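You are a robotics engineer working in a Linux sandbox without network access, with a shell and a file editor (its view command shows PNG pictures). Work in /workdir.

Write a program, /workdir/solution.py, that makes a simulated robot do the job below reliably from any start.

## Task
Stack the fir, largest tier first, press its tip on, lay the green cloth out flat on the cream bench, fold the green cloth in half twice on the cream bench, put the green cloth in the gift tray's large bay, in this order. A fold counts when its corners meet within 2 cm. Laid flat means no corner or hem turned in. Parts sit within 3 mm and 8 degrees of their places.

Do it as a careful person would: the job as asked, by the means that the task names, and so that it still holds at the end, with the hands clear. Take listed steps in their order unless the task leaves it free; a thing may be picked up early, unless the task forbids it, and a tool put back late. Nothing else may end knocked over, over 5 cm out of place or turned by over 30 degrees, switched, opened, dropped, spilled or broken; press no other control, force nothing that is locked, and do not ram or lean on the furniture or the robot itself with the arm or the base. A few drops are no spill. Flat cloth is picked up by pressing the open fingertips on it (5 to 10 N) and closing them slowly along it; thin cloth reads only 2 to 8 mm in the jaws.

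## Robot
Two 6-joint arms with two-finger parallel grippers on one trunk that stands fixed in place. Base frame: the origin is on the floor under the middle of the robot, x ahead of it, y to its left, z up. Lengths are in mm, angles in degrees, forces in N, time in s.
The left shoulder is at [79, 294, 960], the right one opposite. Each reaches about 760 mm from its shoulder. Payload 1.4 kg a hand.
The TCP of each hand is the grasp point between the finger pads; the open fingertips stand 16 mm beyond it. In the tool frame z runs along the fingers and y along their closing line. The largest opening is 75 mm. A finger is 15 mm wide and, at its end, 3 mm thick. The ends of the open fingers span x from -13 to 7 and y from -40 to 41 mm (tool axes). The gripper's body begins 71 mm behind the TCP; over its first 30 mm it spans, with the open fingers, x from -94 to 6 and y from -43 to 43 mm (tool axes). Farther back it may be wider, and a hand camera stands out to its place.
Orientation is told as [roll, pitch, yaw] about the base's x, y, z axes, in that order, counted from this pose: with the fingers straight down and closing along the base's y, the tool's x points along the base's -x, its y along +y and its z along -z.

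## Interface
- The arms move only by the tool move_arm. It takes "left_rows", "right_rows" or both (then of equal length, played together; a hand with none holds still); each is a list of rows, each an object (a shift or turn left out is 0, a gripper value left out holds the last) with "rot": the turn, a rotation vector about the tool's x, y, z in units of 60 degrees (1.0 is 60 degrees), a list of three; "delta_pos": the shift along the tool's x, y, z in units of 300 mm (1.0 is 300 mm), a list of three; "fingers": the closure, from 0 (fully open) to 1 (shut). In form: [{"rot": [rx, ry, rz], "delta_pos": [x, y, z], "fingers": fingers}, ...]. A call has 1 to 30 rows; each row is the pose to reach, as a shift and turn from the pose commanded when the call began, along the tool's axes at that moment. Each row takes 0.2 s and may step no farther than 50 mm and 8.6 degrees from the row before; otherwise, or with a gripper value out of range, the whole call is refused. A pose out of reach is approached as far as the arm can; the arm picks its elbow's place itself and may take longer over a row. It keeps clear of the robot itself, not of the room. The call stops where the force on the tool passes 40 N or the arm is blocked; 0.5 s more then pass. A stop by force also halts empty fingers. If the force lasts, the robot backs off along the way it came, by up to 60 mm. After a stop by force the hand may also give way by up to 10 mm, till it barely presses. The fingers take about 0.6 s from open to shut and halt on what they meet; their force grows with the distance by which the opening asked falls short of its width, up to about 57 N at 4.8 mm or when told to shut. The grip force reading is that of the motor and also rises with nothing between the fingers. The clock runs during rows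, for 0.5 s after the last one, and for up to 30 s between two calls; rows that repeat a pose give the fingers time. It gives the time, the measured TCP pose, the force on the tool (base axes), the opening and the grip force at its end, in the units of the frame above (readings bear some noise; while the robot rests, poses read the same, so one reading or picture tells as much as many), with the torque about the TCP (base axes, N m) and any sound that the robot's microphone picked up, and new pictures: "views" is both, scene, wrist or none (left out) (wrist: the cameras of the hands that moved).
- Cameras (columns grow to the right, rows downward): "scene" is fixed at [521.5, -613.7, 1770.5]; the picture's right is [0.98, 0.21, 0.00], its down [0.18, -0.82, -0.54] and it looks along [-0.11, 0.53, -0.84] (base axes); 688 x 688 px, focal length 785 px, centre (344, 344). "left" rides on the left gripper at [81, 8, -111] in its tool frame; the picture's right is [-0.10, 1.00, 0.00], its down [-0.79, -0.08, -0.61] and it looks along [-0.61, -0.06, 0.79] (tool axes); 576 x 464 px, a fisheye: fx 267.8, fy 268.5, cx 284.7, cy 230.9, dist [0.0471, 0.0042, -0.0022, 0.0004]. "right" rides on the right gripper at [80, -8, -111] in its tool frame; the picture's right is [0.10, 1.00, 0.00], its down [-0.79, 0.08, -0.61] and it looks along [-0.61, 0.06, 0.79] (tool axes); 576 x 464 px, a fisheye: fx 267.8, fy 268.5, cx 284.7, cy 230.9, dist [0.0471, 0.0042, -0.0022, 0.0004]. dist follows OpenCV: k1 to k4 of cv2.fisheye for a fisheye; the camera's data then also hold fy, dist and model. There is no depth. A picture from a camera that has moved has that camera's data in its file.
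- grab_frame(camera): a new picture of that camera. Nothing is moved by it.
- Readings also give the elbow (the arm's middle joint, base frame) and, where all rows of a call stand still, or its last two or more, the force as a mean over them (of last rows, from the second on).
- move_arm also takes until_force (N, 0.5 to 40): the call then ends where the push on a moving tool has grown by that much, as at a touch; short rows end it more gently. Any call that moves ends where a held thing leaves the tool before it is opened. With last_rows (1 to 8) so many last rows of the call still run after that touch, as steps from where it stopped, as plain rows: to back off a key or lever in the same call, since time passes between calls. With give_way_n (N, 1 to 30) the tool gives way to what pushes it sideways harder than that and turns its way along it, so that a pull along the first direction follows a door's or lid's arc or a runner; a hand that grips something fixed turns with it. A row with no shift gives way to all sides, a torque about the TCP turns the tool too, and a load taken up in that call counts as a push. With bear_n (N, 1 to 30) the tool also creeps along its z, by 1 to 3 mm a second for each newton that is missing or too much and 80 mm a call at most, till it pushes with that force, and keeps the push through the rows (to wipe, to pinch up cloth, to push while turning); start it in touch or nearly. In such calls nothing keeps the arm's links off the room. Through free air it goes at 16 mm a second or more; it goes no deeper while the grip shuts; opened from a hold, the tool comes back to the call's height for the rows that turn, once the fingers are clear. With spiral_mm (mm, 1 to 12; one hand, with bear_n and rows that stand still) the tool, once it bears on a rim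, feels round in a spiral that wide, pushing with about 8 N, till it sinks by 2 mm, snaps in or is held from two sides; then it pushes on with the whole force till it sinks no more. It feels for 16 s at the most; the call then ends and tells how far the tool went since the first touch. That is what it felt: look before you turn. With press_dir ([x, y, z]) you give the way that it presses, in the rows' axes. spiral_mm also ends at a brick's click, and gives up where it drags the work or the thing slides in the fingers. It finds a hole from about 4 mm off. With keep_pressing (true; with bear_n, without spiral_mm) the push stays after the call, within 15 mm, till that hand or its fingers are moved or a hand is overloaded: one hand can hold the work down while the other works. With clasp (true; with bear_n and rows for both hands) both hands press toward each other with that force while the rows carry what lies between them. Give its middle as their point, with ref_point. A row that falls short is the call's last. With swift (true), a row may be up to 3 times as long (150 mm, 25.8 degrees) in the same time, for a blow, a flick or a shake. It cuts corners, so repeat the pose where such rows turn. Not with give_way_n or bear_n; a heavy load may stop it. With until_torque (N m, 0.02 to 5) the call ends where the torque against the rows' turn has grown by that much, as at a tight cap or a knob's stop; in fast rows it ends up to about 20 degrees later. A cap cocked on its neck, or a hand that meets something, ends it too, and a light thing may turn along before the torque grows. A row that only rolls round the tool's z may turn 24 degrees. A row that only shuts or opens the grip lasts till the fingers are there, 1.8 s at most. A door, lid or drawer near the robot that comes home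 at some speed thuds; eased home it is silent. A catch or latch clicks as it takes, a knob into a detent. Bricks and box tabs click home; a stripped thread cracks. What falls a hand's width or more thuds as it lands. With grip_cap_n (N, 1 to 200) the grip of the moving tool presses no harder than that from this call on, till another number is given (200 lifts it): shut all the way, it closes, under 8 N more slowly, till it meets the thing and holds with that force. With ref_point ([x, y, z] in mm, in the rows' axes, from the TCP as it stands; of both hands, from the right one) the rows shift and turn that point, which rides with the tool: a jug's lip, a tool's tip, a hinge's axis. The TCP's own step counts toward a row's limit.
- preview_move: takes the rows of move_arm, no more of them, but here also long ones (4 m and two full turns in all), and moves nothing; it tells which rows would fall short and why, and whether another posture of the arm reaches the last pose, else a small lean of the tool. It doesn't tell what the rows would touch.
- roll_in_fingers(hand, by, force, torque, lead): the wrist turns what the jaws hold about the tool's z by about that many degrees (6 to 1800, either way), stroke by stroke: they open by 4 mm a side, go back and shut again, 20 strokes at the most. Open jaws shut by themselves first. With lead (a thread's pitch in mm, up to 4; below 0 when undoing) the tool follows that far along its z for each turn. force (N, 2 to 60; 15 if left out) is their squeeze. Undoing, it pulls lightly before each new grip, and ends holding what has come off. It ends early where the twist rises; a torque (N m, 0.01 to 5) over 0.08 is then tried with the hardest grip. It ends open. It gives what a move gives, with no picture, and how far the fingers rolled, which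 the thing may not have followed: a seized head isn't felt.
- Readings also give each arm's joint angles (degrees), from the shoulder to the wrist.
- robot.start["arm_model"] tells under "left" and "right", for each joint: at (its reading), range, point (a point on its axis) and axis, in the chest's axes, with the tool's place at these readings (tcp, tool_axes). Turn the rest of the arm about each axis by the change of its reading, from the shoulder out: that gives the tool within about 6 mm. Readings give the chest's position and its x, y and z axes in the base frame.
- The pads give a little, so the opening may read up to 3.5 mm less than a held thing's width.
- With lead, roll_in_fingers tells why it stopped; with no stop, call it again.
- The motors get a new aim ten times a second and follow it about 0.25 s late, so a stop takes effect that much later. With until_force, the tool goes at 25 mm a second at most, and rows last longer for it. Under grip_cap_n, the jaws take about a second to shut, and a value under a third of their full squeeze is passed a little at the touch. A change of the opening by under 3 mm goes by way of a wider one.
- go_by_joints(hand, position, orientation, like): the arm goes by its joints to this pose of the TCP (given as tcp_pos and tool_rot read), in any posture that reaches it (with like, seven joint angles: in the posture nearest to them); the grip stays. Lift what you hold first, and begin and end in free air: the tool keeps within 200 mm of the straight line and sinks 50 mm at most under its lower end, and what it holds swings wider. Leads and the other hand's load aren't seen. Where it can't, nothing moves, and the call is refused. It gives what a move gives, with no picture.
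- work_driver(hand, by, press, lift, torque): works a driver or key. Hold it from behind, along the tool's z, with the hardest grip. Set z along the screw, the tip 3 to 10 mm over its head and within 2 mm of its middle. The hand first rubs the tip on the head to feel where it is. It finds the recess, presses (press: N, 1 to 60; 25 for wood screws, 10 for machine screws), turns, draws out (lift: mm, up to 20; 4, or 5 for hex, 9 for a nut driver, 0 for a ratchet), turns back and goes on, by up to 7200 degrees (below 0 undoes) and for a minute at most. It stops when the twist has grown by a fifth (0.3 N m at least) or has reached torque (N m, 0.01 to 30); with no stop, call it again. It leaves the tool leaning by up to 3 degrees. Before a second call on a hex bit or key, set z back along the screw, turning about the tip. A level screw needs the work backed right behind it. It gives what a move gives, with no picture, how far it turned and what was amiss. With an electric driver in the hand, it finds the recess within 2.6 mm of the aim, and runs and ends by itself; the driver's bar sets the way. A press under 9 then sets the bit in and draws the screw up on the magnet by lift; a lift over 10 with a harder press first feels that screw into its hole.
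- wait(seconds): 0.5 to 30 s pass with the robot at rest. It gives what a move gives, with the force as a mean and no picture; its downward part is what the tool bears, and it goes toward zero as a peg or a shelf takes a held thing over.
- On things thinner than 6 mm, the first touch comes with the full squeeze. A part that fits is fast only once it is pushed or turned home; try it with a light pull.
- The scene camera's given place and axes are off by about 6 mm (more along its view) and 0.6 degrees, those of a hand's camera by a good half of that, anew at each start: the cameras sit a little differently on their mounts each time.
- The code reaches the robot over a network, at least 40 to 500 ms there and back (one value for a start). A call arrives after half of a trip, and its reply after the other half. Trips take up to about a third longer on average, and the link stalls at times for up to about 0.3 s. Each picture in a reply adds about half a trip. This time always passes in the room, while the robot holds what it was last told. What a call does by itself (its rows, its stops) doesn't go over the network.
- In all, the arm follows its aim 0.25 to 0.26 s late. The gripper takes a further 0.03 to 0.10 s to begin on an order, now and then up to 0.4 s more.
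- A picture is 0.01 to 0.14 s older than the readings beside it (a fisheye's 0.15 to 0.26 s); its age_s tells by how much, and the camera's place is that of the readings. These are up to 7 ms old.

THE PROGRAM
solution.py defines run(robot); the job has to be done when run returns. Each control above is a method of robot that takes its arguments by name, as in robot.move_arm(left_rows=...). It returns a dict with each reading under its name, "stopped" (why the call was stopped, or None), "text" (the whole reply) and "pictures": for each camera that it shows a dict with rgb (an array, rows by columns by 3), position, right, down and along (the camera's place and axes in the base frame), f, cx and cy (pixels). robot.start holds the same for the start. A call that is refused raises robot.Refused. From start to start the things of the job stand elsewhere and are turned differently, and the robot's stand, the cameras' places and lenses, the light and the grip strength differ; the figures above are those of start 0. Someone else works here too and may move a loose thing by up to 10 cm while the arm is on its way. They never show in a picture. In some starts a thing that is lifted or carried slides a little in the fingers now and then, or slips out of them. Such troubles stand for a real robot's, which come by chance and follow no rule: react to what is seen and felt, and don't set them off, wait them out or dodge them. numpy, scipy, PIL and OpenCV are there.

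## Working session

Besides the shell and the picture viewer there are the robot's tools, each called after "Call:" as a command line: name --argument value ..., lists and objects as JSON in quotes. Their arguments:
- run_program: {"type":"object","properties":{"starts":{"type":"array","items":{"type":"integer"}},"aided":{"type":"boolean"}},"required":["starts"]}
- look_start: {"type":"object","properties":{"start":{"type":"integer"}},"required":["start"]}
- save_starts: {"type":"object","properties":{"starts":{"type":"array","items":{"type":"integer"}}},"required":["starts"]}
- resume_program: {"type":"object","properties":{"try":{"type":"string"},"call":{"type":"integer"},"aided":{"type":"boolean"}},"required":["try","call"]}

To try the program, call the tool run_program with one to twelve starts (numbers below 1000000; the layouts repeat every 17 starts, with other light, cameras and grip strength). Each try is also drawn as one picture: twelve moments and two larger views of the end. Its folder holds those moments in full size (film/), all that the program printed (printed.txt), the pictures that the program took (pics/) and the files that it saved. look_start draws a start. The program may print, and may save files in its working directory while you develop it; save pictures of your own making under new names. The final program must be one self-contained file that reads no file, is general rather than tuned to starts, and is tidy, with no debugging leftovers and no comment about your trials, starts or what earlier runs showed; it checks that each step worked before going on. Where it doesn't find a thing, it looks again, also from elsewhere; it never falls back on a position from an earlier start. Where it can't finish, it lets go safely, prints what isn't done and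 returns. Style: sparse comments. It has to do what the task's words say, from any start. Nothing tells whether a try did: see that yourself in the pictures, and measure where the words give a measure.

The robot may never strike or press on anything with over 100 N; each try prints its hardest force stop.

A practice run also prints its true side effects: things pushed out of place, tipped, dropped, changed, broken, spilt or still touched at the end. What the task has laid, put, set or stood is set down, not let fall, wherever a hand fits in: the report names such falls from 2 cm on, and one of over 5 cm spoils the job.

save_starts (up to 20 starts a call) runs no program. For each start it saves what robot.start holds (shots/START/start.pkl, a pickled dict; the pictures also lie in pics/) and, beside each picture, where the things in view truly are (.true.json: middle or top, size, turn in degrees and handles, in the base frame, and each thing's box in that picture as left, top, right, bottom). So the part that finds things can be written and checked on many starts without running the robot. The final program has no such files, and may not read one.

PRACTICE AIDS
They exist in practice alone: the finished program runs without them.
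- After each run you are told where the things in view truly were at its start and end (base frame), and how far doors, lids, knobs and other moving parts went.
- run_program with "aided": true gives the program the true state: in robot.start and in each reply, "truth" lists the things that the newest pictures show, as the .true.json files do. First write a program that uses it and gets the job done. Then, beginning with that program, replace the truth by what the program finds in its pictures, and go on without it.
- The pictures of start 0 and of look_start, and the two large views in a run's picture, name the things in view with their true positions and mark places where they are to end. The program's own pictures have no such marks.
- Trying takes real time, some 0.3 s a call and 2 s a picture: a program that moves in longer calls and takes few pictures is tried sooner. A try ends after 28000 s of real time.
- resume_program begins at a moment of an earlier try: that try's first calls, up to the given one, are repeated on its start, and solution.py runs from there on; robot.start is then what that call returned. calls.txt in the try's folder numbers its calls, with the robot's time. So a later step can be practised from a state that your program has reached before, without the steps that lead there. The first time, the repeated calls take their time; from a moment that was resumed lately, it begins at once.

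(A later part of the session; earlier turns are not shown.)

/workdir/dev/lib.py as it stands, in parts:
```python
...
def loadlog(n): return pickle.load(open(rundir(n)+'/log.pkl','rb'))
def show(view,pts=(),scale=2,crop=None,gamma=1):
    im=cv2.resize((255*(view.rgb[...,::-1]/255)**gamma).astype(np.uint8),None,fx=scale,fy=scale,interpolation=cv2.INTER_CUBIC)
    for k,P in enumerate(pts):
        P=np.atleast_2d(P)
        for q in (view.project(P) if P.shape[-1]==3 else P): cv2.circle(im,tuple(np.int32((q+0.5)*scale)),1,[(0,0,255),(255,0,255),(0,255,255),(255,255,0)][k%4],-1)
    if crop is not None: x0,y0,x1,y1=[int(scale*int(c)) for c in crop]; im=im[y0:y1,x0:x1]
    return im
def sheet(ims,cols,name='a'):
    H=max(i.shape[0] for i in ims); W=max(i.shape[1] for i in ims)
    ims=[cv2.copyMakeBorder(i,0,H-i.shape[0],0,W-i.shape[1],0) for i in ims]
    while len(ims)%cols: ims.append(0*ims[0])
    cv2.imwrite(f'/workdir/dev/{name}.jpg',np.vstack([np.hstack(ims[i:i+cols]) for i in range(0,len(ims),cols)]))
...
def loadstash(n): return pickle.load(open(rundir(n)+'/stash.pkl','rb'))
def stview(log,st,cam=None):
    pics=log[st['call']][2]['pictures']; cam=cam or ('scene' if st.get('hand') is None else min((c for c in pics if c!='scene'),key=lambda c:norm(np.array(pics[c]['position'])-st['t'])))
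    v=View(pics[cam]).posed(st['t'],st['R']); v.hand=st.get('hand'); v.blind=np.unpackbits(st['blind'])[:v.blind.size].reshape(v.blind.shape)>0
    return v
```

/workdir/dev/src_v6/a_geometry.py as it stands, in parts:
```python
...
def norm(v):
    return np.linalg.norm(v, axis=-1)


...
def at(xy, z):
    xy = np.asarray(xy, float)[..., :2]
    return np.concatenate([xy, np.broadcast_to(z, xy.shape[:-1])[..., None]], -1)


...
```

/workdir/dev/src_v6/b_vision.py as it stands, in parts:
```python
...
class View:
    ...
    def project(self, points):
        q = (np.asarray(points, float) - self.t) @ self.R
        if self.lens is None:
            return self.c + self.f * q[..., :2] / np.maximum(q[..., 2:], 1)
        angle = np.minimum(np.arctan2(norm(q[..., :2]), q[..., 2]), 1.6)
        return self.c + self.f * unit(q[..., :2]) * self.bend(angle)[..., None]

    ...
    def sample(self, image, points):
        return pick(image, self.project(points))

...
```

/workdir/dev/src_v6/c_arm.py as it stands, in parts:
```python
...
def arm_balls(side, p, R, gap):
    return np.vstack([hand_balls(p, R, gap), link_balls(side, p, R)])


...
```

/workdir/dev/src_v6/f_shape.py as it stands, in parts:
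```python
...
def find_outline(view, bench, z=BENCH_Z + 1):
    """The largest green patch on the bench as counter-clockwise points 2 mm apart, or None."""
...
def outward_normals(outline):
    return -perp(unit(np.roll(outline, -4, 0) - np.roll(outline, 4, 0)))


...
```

```bash
cd /workdir/dev; python3 - <<'E'
from lib import *
ims=[]
for s in (25,21,19,27,30):
    n=f'30:{s}'; log=loadlog(n); st=[x for x in loadstash(n) if x['tag']=='down'][0]; p,R=st['hand']
    b=arm_balls('left',p,R,2); z=b[:,2]-b[:,3]-740; i=np.argsort(z[26:])[:3]+26
    r=log[st['call']-1][2]
    print(s,p,[(k,np.int32(b[k,:3]-p).tolist(),round(z[k])) for k in i],R[:,2]*10,r['left_ft_torque'])
    if s in (25,19,30): ims.append(show(stview(log,st),scale=1,gamma=.7))
sheet(ims,3)
E
```

```text
25 [438.4 120.6 754.5] [(np.int64(36), [-169, -3, 12], 3), (np.int64(26), [-75, -70, 23], 18), (np.int64(35), [-140, -25, 26], 29)] [ 8.   4.7 -3.8] [-0.05, 0.05, -0.01]
21 [441.8  87.4 755. ] [(np.int64(36), [-169, -3, 11], 3), (np.int64(26), [-76, -69, 23], 19), (np.int64(35), [-141, -25, 26], 29)] [ 8.   4.6 -3.8] [-0.01, 0.04, 0.0]
19 [446.   92.6 765.2] [(np.int64(36), [-169, -9, 8], 9), (np.int64(26), [-74, -73, 18], 24), (np.int64(35), [-140, -31, 21], 35)] [ 7.9  5.  -3.4] [0.05, -0.03, 0.0]
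27 [447.  178.3 762.1] [(np.int64(36), [-169, -11, 9], 7), (np.int64(26), [-73, -73, 19], 22), (np.int64(35), [-140, -32, 23], 33)] [ 7.9  5.1 -3.5] [-0.06, -0.01, -0.03]
30 [443.6 119.3 763.8] [(np.int64(36), [-169, -10, 9], 9), (np.int64(26), [-73, -73, 19], 23), (np.int64(35), [-140, -31, 22], 35)] [ 7.9  5.1 -3.5] [-0.01, -0.01, -0.02]
```

View /workdir/dev/a.jpg

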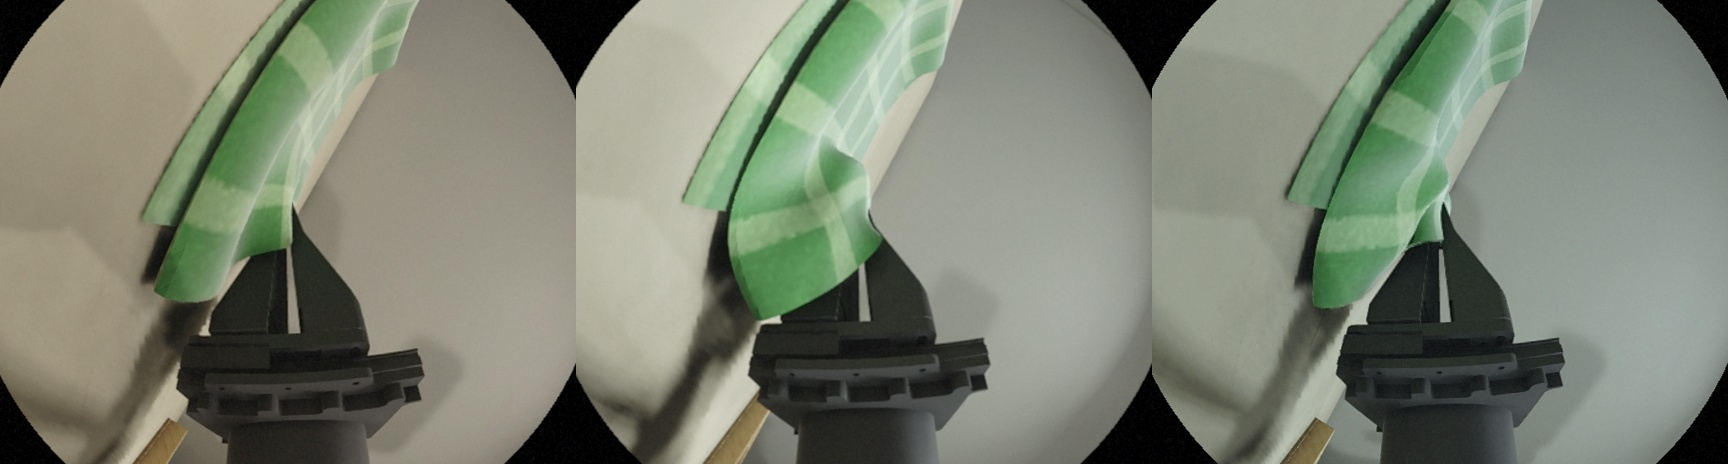

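```bash
cd /workdir/dev; python3 - <<'E'
from lib import *
ims=[]
for s,k in ((32,1),(23,0),(25,0)):
    n=f'30:{s}'; log=loadlog(n); st=[x for x in loadstash(n) if x['tag']=='hover'][k]; v=stview(log,st); o=st['outline']
    ims.append(show(v,[at(o[::3],742.)],scale=1)); g=lambda d:np.percentile(v.sample(v.green,at(o+d*outward_normals(o),742.))[(norm(o-v.t[:2])<240)&~v.sample(v.blind,at(o,742.))],[10,50,90])*100
    print(s,g(-9),g(9))
sheet(ims,3)
E
grep -A12 "^  \. 195 l" ../runs/030_start23/say.txt | cut -c1-200; grep "^drape\|^SHEET" ../runs/030_start23/say.txt | tail -8; grep -h -B1 "left the tool" ../runs/030_start2[234]/say.txt | cut -c1-110,190-
```

```text
32 [-0.5  0.6 17.9] [-1.2 -0.1  0.4]
23 [-0.  14.4 28. ] [-0.7  8.3 25.4]
25 [ 9.8 20.6 28.5] [-1.2 -0.2  2.2]
  . 195 l t 377.6 n 3 [452.5 258.1 741.3] e [-2.5 3.1 4.9] F [-2. -0.2 10.4] w 0.0 
  . 196 r t 380.1 n 9 [371.3 -52.1 745.1] e [34. 8.1 12.9] F [10.3 -3. 19.2] w 0.0 
  . 196 l t 380.1 n 9 [369.5 266.6 741.5] e [19.1 2.8 4.3] F [3.9 -0.1 12.1] w 0.0 
   lags [array([-24.5, 2.9, 4.5]), array([-4.3, -0.9, -0.5])]
  . 197 r t 381.4 n 9 [362.4 -48.2 751.6] e [0. 0. 0.] F [1.3 -1.5 7.6] w 0.0 stopped in row 4 (right hand): the force on the tool passed its limit at 40 N (the readings are from after the stop); the 
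  . 197 l t 381.4 n 9 [353.6 269.9 742.8] e [0. 0. 0.] F [-1.9 0.5 1.3] w 0.0 stopped in row 4 (right hand): the force on the tool passed its limit at 40 N (the readings are from after the stop); the 
  . 198 r t 383.6 n 10 [334. -41.9 751.6] e [0. 0. 0.] F [2.4 -3.5 15. ] w 0.0 stopped in row 8 (right hand): the force on the tool passed its limit at 49 N (the readings are from after the stop); the
  . 198 l t 383.6 n 10 [309.4 270.9 743. ] e [0. 0. 0.] F [-1.2 0.8 1. ] w 0.0 stopped in row 8 (right hand): the force on the tool passed its limit at 49 N (the readings are from after the stop); the
  . 199 r t 385.3 n 8 [329.9 -39.5 755. ] e [0. 0. 0.] F [0.7 -4. 15.1] w 0.0 stopped in row 6 (right hand): the force on the tool passed its limit at 58 N (the readings are from after the stop); the 
  . 199 l t 385.3 n 8 [291.1 272.6 743.4] e [0. 0. 0.] F [-0.7 0.3 1.1] w 0.0 stopped in row 6 (right hand): the force on the tool passed its limit at 58 N (the readings are from after the stop); the 
  . 200 r t 387.0 n 8 [331.3 -36.6 756.7] e [0. 0. 0.] F [2.9 -4.2 17. ] w 0.0 stopped in row 6 (right hand): the force on the tool passed its limit at 59 N (the readings are from after the stop); the
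  . 200 l t 387.0 n 8 [286.9 273. 743.3] e [0. 0. 0.] F [-0.8 -0.3 1.2] w 0.0 stopped in row 6 (right hand): the force on the tool passed its limit at 59 N (the readings are from after the stop); the 
   lags [array([-63.4, -6.8, -6.5]), array([-12.4, -0.6, -2.3])]
SHEET [442. 131.6 176.3] [76, 2, 2, 1] [378. 296. 379. 282.] area 0.92
SHEET [320.7 120. 84.1] [89, 28, 2, -2] [378. 298. 372. 300.] area 0.868
drape [441. 98.8 -5.4] 125 [-0. -0.] True
SHEET [415.3 123.2 97.7] [92, 11, 2, 1] [363. 302. 386. 297.] area 0.916
drape [535.8 135.5 7.5] 125 [0.7 -5.6] True
SHEET [407.2 124.3 90.1] [34, 3, 2, 1] [372. 299. 365. 300.] area 0.969
drape [531.7 124.8 -0. ] 125 [0. -0.9] True
SHEET [405.9 130.4 88.7] [44, 3, 2, 2] [370. 299. 360. 307.] area 0.952
  . 15 r t 30.0 n 3 [273.4 -166.3 789.1] e [0.3 -0.4 -0.5] F [-0.5 0.1 -1.5] w 56.6 
  . 16 r t 32.6 n 10 [301.8 -309.5 888.8] e [0. 0. 0.] F [0.3 -0.8 -0.7] w 0.0 stopped in row 9 (right hand): 
--
  . 69 r t 119.3 n 4 [387.9 -233.6 788.6] e [0. -0.1 -1.1] F [1.1 0. 0. ] w 36.9 
  . 70 r t 121.7 n 9 [301.3 -315.6 890.1] e [0. 0. 0.] F [1.8 -0.1 0.3] w 0.0 stopped in row 9 (right hand): t
--
  . 64 r t 109.9 n 4 [384.1 8.3 788.7] e [0.1 0.3 -0.9] F [0. 0.4 -1.1] w 48.8 
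  . 65 r t 112.8 n 10 [366.2 -137.1 891.9] e [0. 0. 0.] F [1.6 1.2 -0.1] w 0.0 stopped in row 10 (right hand):
```

View /workdir/dev/a.jpg

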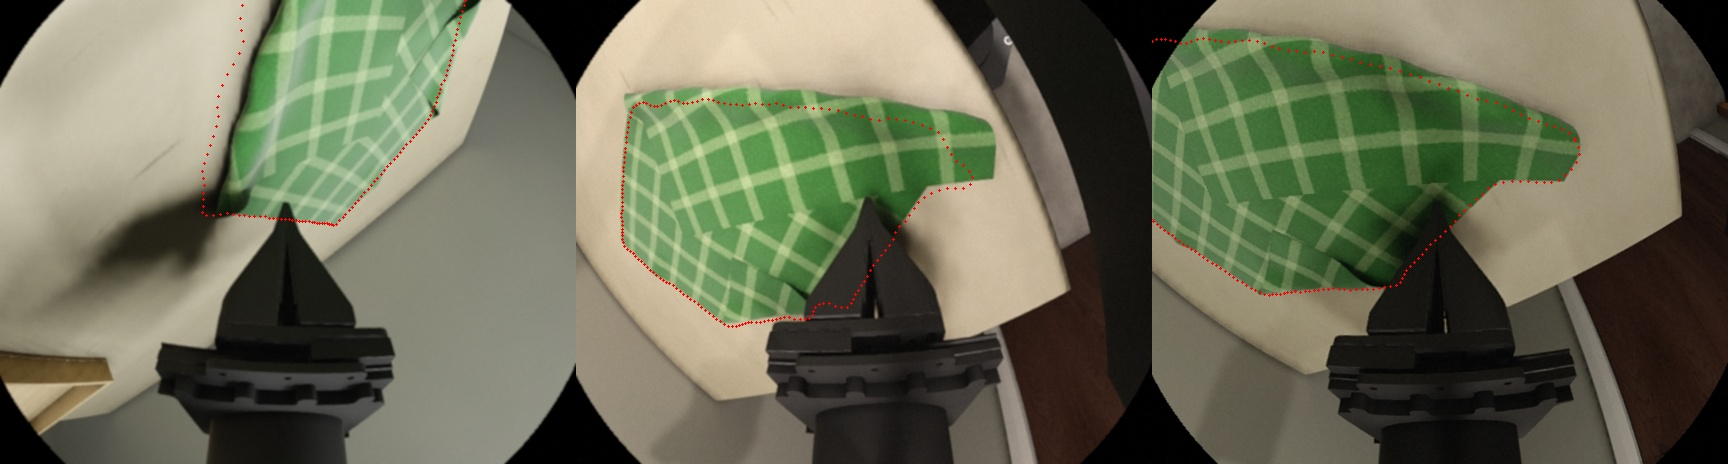

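```bash
cd /workdir/dev; python3 - <<'E'
from lib import *
ims=[]
for s,k in ((32,0),(23,0),(23,-4),(23,-1)):
    n=f'30:{s}'; log=loadlog(n); st=[x for x in loadstash(n) if x['tag']=='look'][k]; v=stview(log,st); o=find_outline(v,st['bench']); c=v.project(at(st['centre'],740.))
    print(s,v.t,st['bench'],st['tray'])
    ims.append(show(v,[at(o[::4],741.),at(st['corners'],741.)],scale=2,crop=(max(c[0]-130,0),max(c[1]-110,0),c[0]+130,c[1]+110)))
S=[x for x in loadstash(n) if x['tag']=='hover' and 188<x['call']<196]
for st in S[:2]:
    v=stview(log,st); ims.append(show(v,[at(st['outline'][::3],742.)],scale=.9)); print(st['call'],st['hand'][0],st['hand'][1].T*10)
sheet(ims,3)
E
head -12 ../runs/030_start23/say.txt | grep -v "^  \. " | cut -c1-150
```

```text
32 [ 655.9  876.5 1536.1] [542.6  45.7  -0.1] [ 468.2 -249.6   -0.1]
23 [ -102.2 -1270.7  2145.1] [453.6 -99.2  -0. ] [ 379.  -394.2   -0. ]
23 [ -102.2 -1270.7  2145.1] [453.6 -99.2  -0. ] [ 379.  -394.2   -0. ]
23 [ -102.2 -1270.7  2145.1] [453.6 -99.2  -0. ] [ 379.  -394.2   -0. ]
191 [425.3 -53.1 789.4] [[ 0.   8.3  5.6]
 [10.   0.  -0. ]
 [-0.   5.6 -8.3]]
192 [454.  259.6 781.7] [[ -0.  10.  -0.]
 [ 10.   0.   0.]
 [  0.  -0. -10.]]
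STEP r
   RESTATE
   RESTATE
room [453.6 -99.2 -0. ] [379. -394.2 -0. ]
STEP b
   spots [([392.2, -230.2], 19.1), ([476.7, -222.6], 15.7), ([418.9, -124.6], 25.7), ([534.0, -115.6], 12.2)]
   glance right 128 / 129 twist [0. 0. 0. 0. 0. 0.] x [-2. -0.8 3.4 1.7 -1.8 -2.8] sd [16.5 16.7 15.5] [1.8 0.8 0.9]
```

View /workdir/dev/a.jpg

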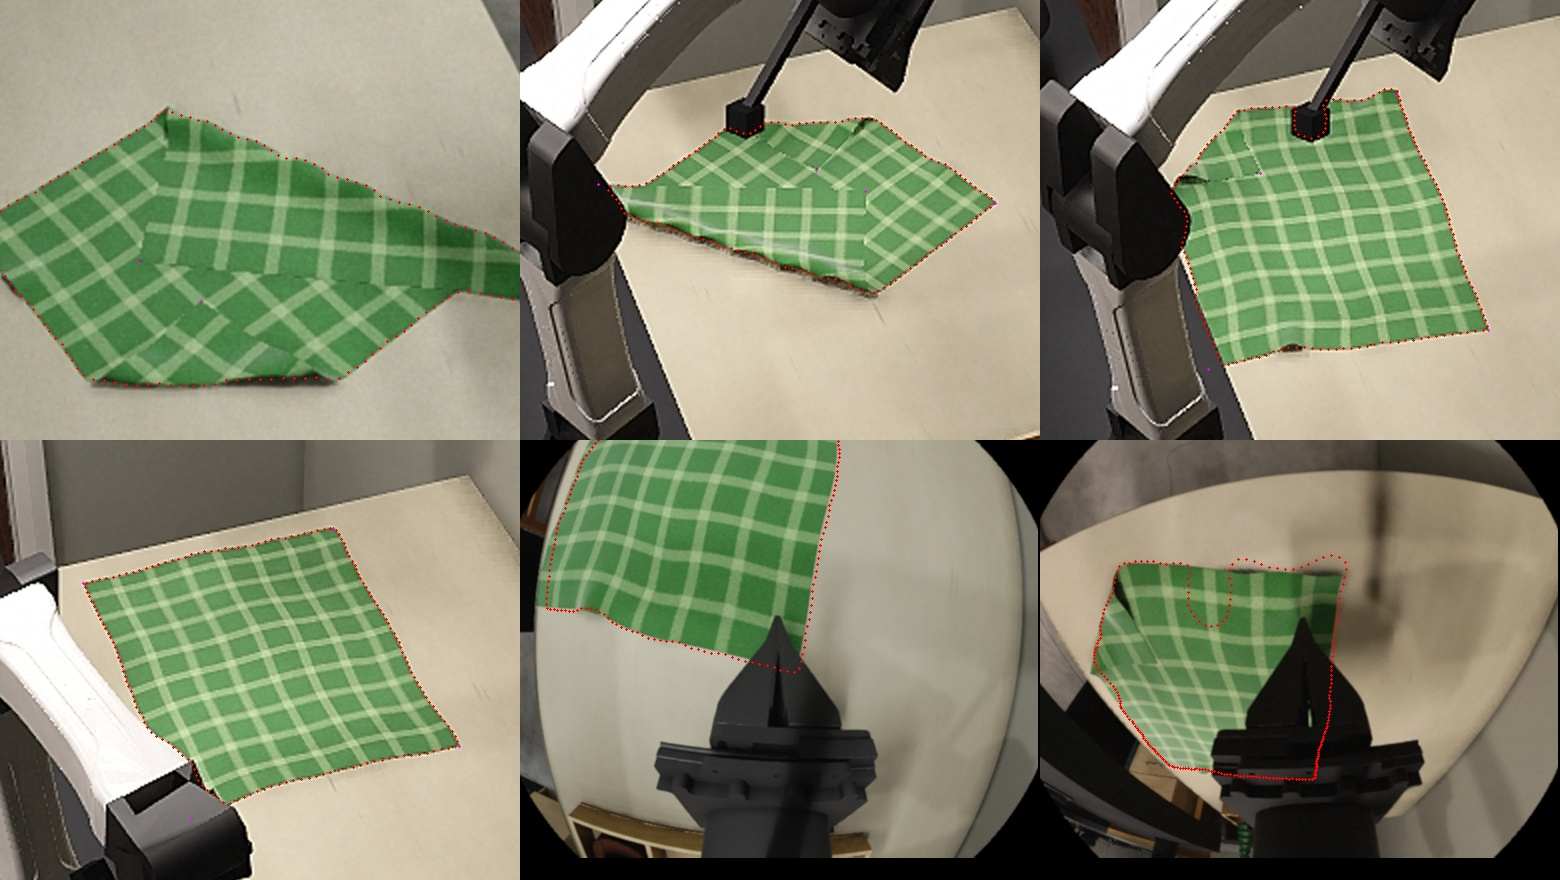

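```bash
cd /workdir/dev
for s in 22 23 24; do grep -A8 "left the tool" ../runs/030_start$s/say.txt | grep -m1 "^survey" | cut -c1-120; done; grep -B2 -A3 "^  \. 247 r" ../runs/030_start22/say.txt | cut -c1-190;  grep "^nose\|PINCH" -A0 ../runs/030_start30/say.txt | tail -12 | grep -v "^--"; grep -B2 -A2 "^  \. 268 r" ../runs/030_start30/say.txt | cut -c1-190
python3 - <<'E'
from lib import *
ims=[]
for s,ks in ((18,(0,1)),(22,(0,1)),(19,(0,1)),(27,(0,1)),(30,(0,1,4,5))):
    n=f'30:{s}'; log=loadlog(n); S=[x for x in loadstash(n) if x['tag']=='in' and x['step']=='p']
    for k in ks: ims.append(cv2.rotate(show(stview(log,S[k]),scale=1.7,crop=(180,60,380,290),gamma=.7),cv2.ROTATE_90_COUNTERCLOCKWISE)); cv2.putText(ims[-1],f'{s} {k}',(5,15),0,.5,(255,0,0))
sheet(ims,4)
E
```

```text
survey [265.3 -341.6] {'largest tier': array([304.8, -232.6]), 'large tier': array([582.8, -194.6]), 'middle tier': arra
survey [264.1 -343.8] {'small tier': array([361.9, -198.8]), 'smallest tier': array([476.7, -222.6]), 'tip': array([534.
  . 245 r t 535.6 n 5 [392.2 -145.2 768.6] e [-1.8 -0.8 -0.8] F [0. -0.2 1.1] w 44.8 
  . 246 r t 537.3 n 5 [393.4 -144.9 761.6] e [-2.1 1. 2.9] F [-2.2 -1.7 4.7] w 44.8 
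  . 247 r t 539.3 n 11 [396.4 -126.4 762.4] e [0. 0. 0.] F [0.1 0. -0.2] w 44.8 stopped in row 7 (right hand): the force on the tool passed its limit at 40 N (the readings are from after the
  . 249 r t 542.7 n 12 [393.1 -114.2 746.8] e [-0.5 1.5 1.8] F [-0.1 0.9 2.5] w 3.8 {'stops so far': '1, the hardest at 40 N'}
PINCH [3.8]
  . 251 r t 549.9 n 42 [441. -381.7 785.1] e [-1. -0.1 -0.1] F [-2.1 1.2 -0.1] w 3.4 {'stops so far': '1, the hardest at 40 N'}
nose [385. 44.5 86.4] 341.89064505626675 44.97561460054932
PINCH [1.5]
nose [380.5 52.7 84. ] 350.11827716454644 49.47572420767537
PINCH [1.5]
nose [376.3 67.3 81.9] 364.7145037936052 53.592017130996474
PINCH [1.7]
  . 266 r t 558.9 n 5 [373.4 56.5 770. ] e [-1.4 -0.1 0.5] F [-0. -0.5 1.1] w 44.9 
  . 267 r t 560.6 n 5 [373.5 56.6 761.9] e [-1.1 2.2 4.4] F [-2.7 -3.5 5. ] w 44.9 
  . 268 r t 562.6 n 14 [380.9 76.9 763.3] e [0. 0. 0.] F [-0.1 0.4 0.4] w 44.9 stopped in row 7 (right hand): the force on the tool passed its limit at 40 N (the readings are from after the 
  . 270 r t 566.3 n 13 [382.5 102.4 749.3] e [1.3 1.4 4.3] F [0.2 0.2 2.2] w 1.7 {'stops so far': '1, the hardest at 40 N'}
PINCH [1.7]
```

View /workdir/dev/a.jpg

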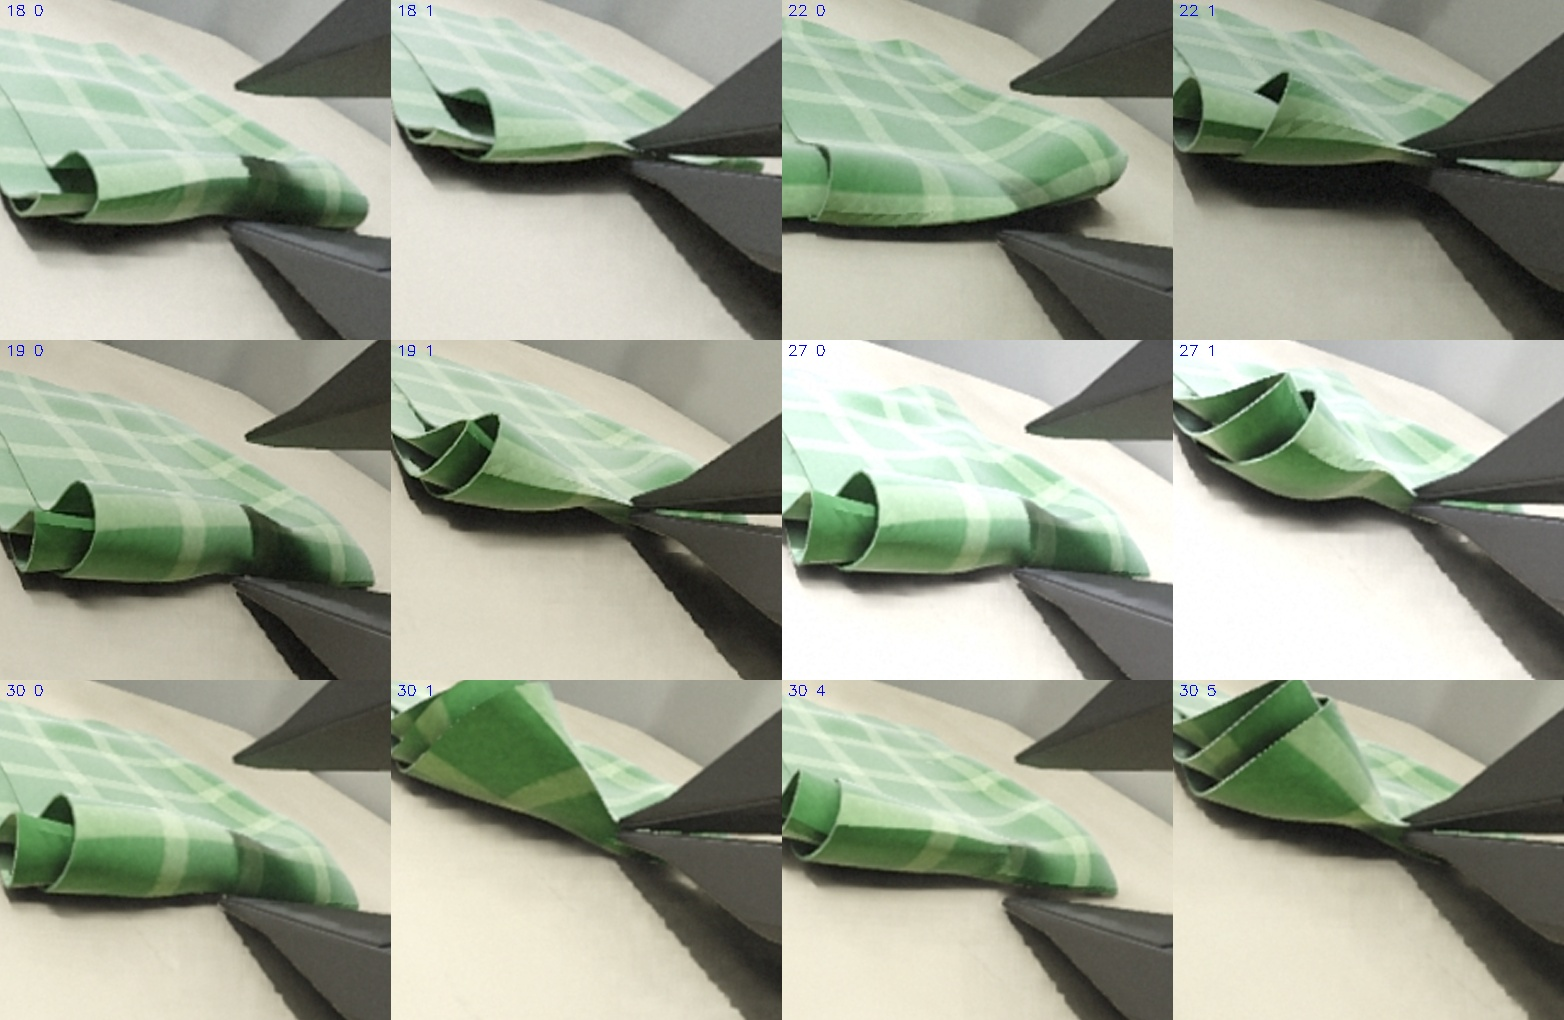

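```bash
cd /workdir; wc -l src/*.py; cat src/a_geometry.py src/c_arm.py
```

```text
  115 src/a_geometry.py
  197 src/b_vision.py
  232 src/c_arm.py
  266 src/d_cell.py
  384 src/e_fir.py
  125 src/f_shape.py
  239 src/g_strokes.py
  394 src/h_cloth.py
   28 src/z_main.py
 1980 total
"""Stack the fir, then flatten and fold the cloth and pack it into the gift tray.

Lengths are in mm and angles in degrees. A hand's pose is the point between
its fingertips and its rotation matrix.
"""
import copy
import itertools

import cv2
import numpy as np
from scipy.ndimage import gaussian_filter1d, map_coordinates
from scipy.optimize import linear_sum_assignment
from scipy.spatial.distance import cdist
from scipy.spatial.transform import Rotation

BENCH_Z = 740.0
BENCH_SIZE = np.array([580.0, 900.0])
TRAY_SIZE = np.array([336.0, 236.0])
TRAY_RIM_Z = BENCH_Z + 30
TRAY_FLOOR_Z = BENCH_Z + 5
BAY_CENTRE = np.array([50.0, 0.0])
BAY_SIZE = 224.0

UP = np.array([0.0, 0.0, 1.0])
DOWN = np.diag([-1.0, 1.0, -1.0])


class Failed(Exception):
    """A step that could not be done."""


# ---------------------------------------------------------------- geometry

def norm(v):
    return np.linalg.norm(v, axis=-1)


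def unit(v):
    v = np.asarray(v, float)
    return v / np.maximum(norm(v), 1e-9)[..., None]


def dot(a, b):
    return (a * b).sum(-1)


def perp(v):
    return np.stack([-v[..., 1], v[..., 0]], -1)


def bearing(v):
    v = np.asarray(v)
    return np.degrees(np.arctan2(v[..., 1], v[..., 0]))


def heading(angle):
    return np.stack([np.cos(np.radians(angle)), np.sin(np.radians(angle))], -1)


def wrap(angle, period=360):
    return (angle + period / 2) % period - period / 2


def at(xy, z):
    xy = np.asarray(xy, float)[..., :2]
    return np.concatenate([xy, np.broadcast_to(z, xy.shape[:-1])[..., None]], -1)


def turn(vector):
    return cv2.Rodrigues(np.radians(np.asarray(vector, float)))[0]


def turn_of(R):
    return Rotation.from_matrix(R).as_rotvec(degrees=True)


def attitude(yaw, lean):
    """Jaws level; with a positive lean the fingers point along the yaw."""
    return turn([0, 0, yaw]) @ turn([0, -lean, 0]) @ DOWN


def place(frame, points):
    """Points given in a planar frame (x, y, yaw), in the room."""
    points, u = np.asarray(points, float), heading(frame[2])
    return np.asarray(frame[:2]) + points[..., :1] * u + points[..., 1:2] * perp(u)


def local(frame, points):
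    d, u = np.asarray(points, float)[..., :2] - frame[:2], heading(frame[2])
    return np.stack([d @ u, d @ perp(u)], -1)


def ahead(frame, distance):
    return np.array([*place(frame, [distance, 0]), frame[2]])


def box(size):
    return np.array([[-1, -1], [1, -1], [1, 1], [-1, 1]]) * np.asarray(size) / 2


def along(a, b, step, margin=0.0):
    a, b = np.asarray(a, float), np.asarray(b, float)
    length = norm(b - a)
    return a + np.linspace(margin, length - margin, max(2, int(length / step)))[:, None] * unit(b - a)


def sides(polygon, step, margin):
    """Points on a counter-clockwise polygon, with their inward normals."""
    points, inward = [], []
    for a, b in zip(polygon, np.roll(polygon, -1, 0)):
        points.append(along(a, b, step, margin))
        inward.append(np.tile(perp(unit(b - a)), (len(points[-1]), 1)))
    return np.vstack(points), np.vstack(inward)


# -------------------------------------------------------------------- arms

SHOULDER = {'left': np.array([60.0, 300.0, 960.0]), 'right': np.array([60.0, -300.0, 960.0])}
UPPER_ARM, FOREARM, ELBOW_KINK, WRIST_LINK = 264.0, 252.2, 13.76, 74.0
JOINT_RANGE = np.array([[-140, 140], [-60, 112], [27, 165], [-85, 85], [8, 172], [-114, 114]], float)
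TCP = np.array([0.0, 0.0, -16.0])
WRIST = np.array([-44.0, 0.0, -182.4])
STIFFNESS = np.array([400.0, 400.0, 400.0, 20.0, 15.0, 10.0]) * 1000  # N mm a radian
FRICTION = 0.4
PLATFORM = (np.array([-20.0, 0.0, 0.0]), np.array([360.0, 860.0]), 793.0, 853.0)


def solve_arm(side, p, R):
    """Joint angles for poses; out of reach shows as an elbow below its range."""
    x, y, z = np.moveaxis(R, -1, 0)
    w = p + R @ WRIST - SHOULDER[side]
    out = at(unit(w[..., :2]), 0.0)
    pitch = np.degrees(np.arctan2(dot(z, out), z[..., 2])) % 360
    link = heading(pitch)
    span = np.stack([w[..., 2], norm(w[..., :2]) - 20], -1) - WRIST_LINK * link
    c = (dot(span, span) - UPPER_ARM ** 2 - FOREARM ** 2) / (2 * UPPER_ARM * FOREARM)
    bend = np.degrees(np.arccos(np.clip(c, -1, 1)))
    lift = bearing(span) - bearing([UPPER_ARM, 0] + FOREARM * heading(bend))
    axis = link[..., 1:] * UP - link[..., :1] * out
    return np.stack([bearing(w), lift, bend + ELBOW_KINK - 100 * np.maximum(c - 1, 0), pitch - lift - bend - ELBOW_KINK,
                     np.degrees(np.arccos(dot(z[..., :2], perp(out)))),
                     np.degrees(np.arctan2(dot(y, axis), -dot(x, axis)))], -1)


def pose_arm(side, q):
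    """A point on each joint's axis, the axes, and the hand's pose."""
    plane = turn([0, 0, q[0]])
    shoulder = SHOULDER[side] + 20 * plane[:, 0]
    elbow = shoulder + plane @ turn([0, q[1], 0]) @ UP * UPPER_ARM
    wrist = elbow + plane @ turn([0, q[1] + q[2] - ELBOW_KINK, 0]) @ UP * FOREARM
    link = plane @ turn([0, q[1] + q[2] + q[3] - 180, 0])
    centre = wrist - WRIST_LINK * link[:, 2]
    R = link @ turn([90 - q[4], 0, 0]) @ turn([0, 0, -q[5]]) @ DOWN
    points = np.array([SHOULDER[side], shoulder, elbow, wrist, centre, centre])
    axes = np.array([UP, plane[:, 1], plane[:, 1], plane[:, 1], link[:, 0], R[:, 2]])
    return points, axes, (centre - R @ WRIST, R)


def slack(side, p, R):
    """How far the joints are from their ends. The elbow counts half, as it turns fast near full stretch."""
    q = solve_arm(side, p, R)
    return (np.minimum(q - JOINT_RANGE[:, 0], JOINT_RANGE[:, 1] - q) * [1, 1, 0.5, 1, 1, 1]).min(-1)


def lowest_corner(R):
    """From a hand's point to the corner on which its leaning fingertips touch down."""
    return R[:, 0] * (-13 if R[2, 0] > 0 else 6)


def hand_balls(p, R, gap):
    """The gripper and its camera as spheres (x, y, z, radius)."""
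    finger = np.array([[3, 2, -2, 2], [-3, 2, -2, 2], [3, 3, -15, 3], [-13, 3, -16, 3], [3, 5, -30, 5],
                       [-25, 4, -33, 4], [0, 9, -52, 9], [-40, 4, -46, 4], [-60, 4, -55, 4],
                       [-76, 4, -60, 4], [-90, 4, -64, 4], [-3, 14, -80, 14], [-30, 14, -80, 14]], float)
    finger[:, 1] += gap / 2
    body = [[x, y, -102, 20] for x in (-12, -44, -76) for y in (-25, 25)]
    body += [[-44, 0, -135, 38], [-44, 0, -182, 36], [25, 0, -140, 10], [55, 0, -135, 12], [93, 0, -142, 24]]
    balls = np.vstack([finger, finger * [1, -1, 1, 1], body])
    return np.column_stack([p + balls[:, :3] @ R.T, balls[:, 3]])


def link_balls(side, p, R):
    """The arm as spheres: first its mount and upper arm (eight), then forearm and wrist."""
    (mount, shoulder, elbow, wrist, centre, _), axes, _ = pose_arm(side, solve_arm(side, p, R))
    kink = np.cross(unit(wrist - elbow), axes[2]) * 45
    points = [mount - 70 * UP, *np.linspace(shoulder, elbow, 7), *np.linspace(elbow + kink, wrist, 7),
              centre + 55 * axes[4]]
    return np.column_stack([points, np.full(len(points), 44.0)])


def arm_balls(side, p, R, gap):
    return np.vstack([hand_balls(p, R, gap), link_balls(side, p, R)])


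def ball_gap(a, b):
    return (cdist(a[:, :3], b[:, :3]) - a[:, None, 3] - b[:, 3]).min()


def block_gap(balls, block):
    frame, size, low, high = block
    d = np.column_stack([np.abs(local(frame, balls)) - size / 2,
                         np.abs(balls[:, 2] - (low + high) / 2) - (high - low) / 2])
    return (norm(np.maximum(d, 0)) + np.minimum(d.max(1), 0) - balls[:, 3]).min()


def tray_gap(balls, tray):
    spots = local(tray, balls)
    outside = np.abs(spots) - TRAY_SIZE / 2
    level = np.maximum(norm(np.maximum(outside, 0)) + np.minimum(outside.max(1), 0), BAY_SIZE / 2 - np.abs(spots - BAY_CENTRE).max(1))
    d = np.column_stack([level, balls[:, 2] - TRAY_RIM_Z])
    return (norm(np.maximum(d, 0)) + np.minimum(d.max(1), 0) - balls[:, 3]).min()


def pillar_gap(balls, centre, radius, top):
    d = np.column_stack([norm(balls[:, :2] - centre) - radius, balls[:, 2] - top])
    return (norm(np.maximum(d, 0)) + np.minimum(d.max(1), 0) - balls[:, 3]).min()


def screened(eye, points, balls):
    """Which points the spheres hide from the eye."""
    d, rays = balls[:, :3] - eye, unit(points - eye)
    depth = rays @ d.T
    return ((depth > 0) & ((d * d).sum(1) - depth ** 2 < (balls[:, 3] + 12) ** 2)).any(-1)


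class Hand:
    """One arm: its readings, its last aim, and what the pictures told of its true pose."""

    # Spread of six joint zeros, two tilts and three shifts of the mount.
    FIXED = np.square([1.5, 1.5, 1.5, 2.5, 2.5, 4.5, 1.0, 1.3, 10, 10, 6])
    POSTURAL = np.square([0.3, 0.4, 0.4, 0.7, 0.7, 0.5, 0, 0, 1.5, 1.5, 1.5])
    PLAY = np.square([0.04, 0.04, 0.04, 0.15, 0.15, 0.15, 0, 0, 0.2, 0.2, 0.2])
    POSTURE_SCALE = np.array([25, 25, 30, 35, 25, 60])

    def __init__(self, side, reply):
        self.side = side
        self.read(reply)
        self.aim = self.reading
        self.gap = self.width
        self.fixes, self.fix_weights, self.bias = [], None, np.zeros(6)
        self.tip_pixels = [], []
        self.adrift = True
        self.load = 0.0

    def read(self, reply):
        R = Rotation.from_euler('xyz', reply[self.side + '_tool_rot'], degrees=True).as_matrix() @ DOWN
        self.reading = np.array(reply[self.side + '_tcp_pos']) - R @ TCP, R
        self.width = reply[self.side + '_grip_width']
        self.force = np.array(reply.get(self.side + '_mean force', reply[self.side + '_wrist_force']))

    def posture(self, p, R):
        """The joint angles, and how each source of error moves the hand."""
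        q = solve_arm(self.side, p, R)
        points, axes, _ = pose_arm(self.side, q)
        points, axes = np.vstack([points, points[0], points[0]]), np.vstack([axes, np.eye(3)[:2]])
        return q, np.vstack([np.hstack([np.radians(np.cross(axes, p - points)), axes]), np.eye(6)[:3]]).T

    def kernel(self, a, b):
        near = np.exp(-0.5 * norm((a[0] - b[0]) / self.POSTURE_SCALE) ** 2)
        return (a[1] * (self.FIXED + near * self.POSTURAL)) @ b[1].T

    def error(self, p, R):
        """Mean and covariance of the twist from a read pose to the true one (a Gaussian process)."""
        here = self.posture(p, R)
        cov = self.kernel(here, here) + (here[1] * self.PLAY) @ here[1].T
        if not self.fixes:
            return np.zeros(6), cov
        cross = np.hstack([self.kernel(here, fix) for fix in self.fixes])
        gain = cross @ self.fix_weights
        return gain @ np.concatenate([fix[2] for fix in self.fixes]), cov - gain @ cross.T

    def learn(self, twist, cov, afresh):
        q, J = self.posture(*self.reading)
        if afresh:
            self.fixes = [fix for fix in self.fixes if norm((fix[0] - q) / self.POSTURE_SCALE) > 1.5]
        self.fixes = self.fixes[-59:] + [(q, J, twist, cov + (J * self.PLAY) @ J.T)]
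        K = np.block([[self.kernel(a, b) + (a[3] if a is b else 0) for b in self.fixes] for a in self.fixes])
        self.fix_weights = np.linalg.inv(K)
        self.bias = self.error(*self.reading)[0]

    def truly(self, p, R):
        twist = self.error(p, R)[0]
        return p + twist[:3], turn(twist[3:]) @ R

    def as_read(self, p, R):
        read = p, R
        for _ in range(3):
            twist = self.error(*read)[0]
            read = p - twist[:3], turn(-twist[3:]) @ R
        return read

    def roughly(self, p, R):
        """As read, by the latest error alone."""
        return p - self.bias[:3], turn(-self.bias[3:]) @ R

    def pushing(self, p, R, force, sliding=0.0):
        """The pose to aim at so that the soft joints press down with a force at this one, sliding in a direction."""
        J = self.posture(*self.as_read(p, R))[1][:, :6]
        twist = J @ np.degrees(np.degrees(force * (FRICTION * sliding - UP) @ J[:3]) / STIFFNESS)
        return p + twist[:3], turn(twist[3:]) @ R

    def reaches(self, p, R):
        return slack(self.side, *self.as_read(p, R)) > 0

    @property
    def pose(self):
        return self.truly(*self.reading)

    @property
    def balls(self):
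        return arm_balls(self.side, *self.pose, self.width)

    def eye(self, picture):
        """The hand's picture, its camera placed as the fingertips in it show."""
        view, (p, R) = View(picture), self.reading
        weight, pull = 1e-3 * np.eye(3), np.zeros(3)
        for tip, pixels in zip(np.array([[5.2, -39.8, 0], [5.2, 39.8, 0]]) @ R.T + p, self.tip_pixels):
            pixel = find_fingertip(view, view.project(tip)) if self.width > 74 else None
            if pixel is not None:
                pixels.append(pixel)
            if pixels:
                ray = view.rays(np.median(pixels, 0))
                across = np.eye(3) - np.outer(ray, ray)
                weight, pull = weight + across, pull + across @ (tip - view.t)
        view.t = view.t + np.linalg.solve(weight, pull)
        half = self.width / 2
        shape = np.array([[10, half + 7, 3], [14, half + 24, -62], [14, 52, -90], [5, 45, -130], [0, 35, -190]])
        mask = np.zeros(view.blind.shape, np.uint8)
        cv2.fillPoly(mask, [np.int32(view.project(np.vstack([shape, shape[::-1] * [1, -1, 1]]) @ R.T + p))], 1)
        view.gripper = mask > 0
        return view


def find_fingertip(view, pixel):
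    """The apex of the dark finger near a pixel, if it stands against a plain bright ground."""
    u, v = np.int32(pixel) - 16
    patch = cv2.resize(view.rgb[v:v + 32, u:u + 32].max(2), None, fx=4, fy=4)
    ground = np.percentile(patch[:16], 5)
    _, labels = cv2.connectedComponents(np.uint8(patch < (ground + patch.min()) / 2))
    if ground < 70 or not labels[-1].any():
        return None
    rows, columns = np.nonzero(labels == np.bincount(labels[-1][labels[-1] > 0]).argmax())
    if np.ptp(columns[rows <= rows.min() + 16]) > 44:
        return None
    return np.array([columns[rows <= rows.min() + 4].mean(), rows.min()]) / 4 - 0.375 + [u, v]
```

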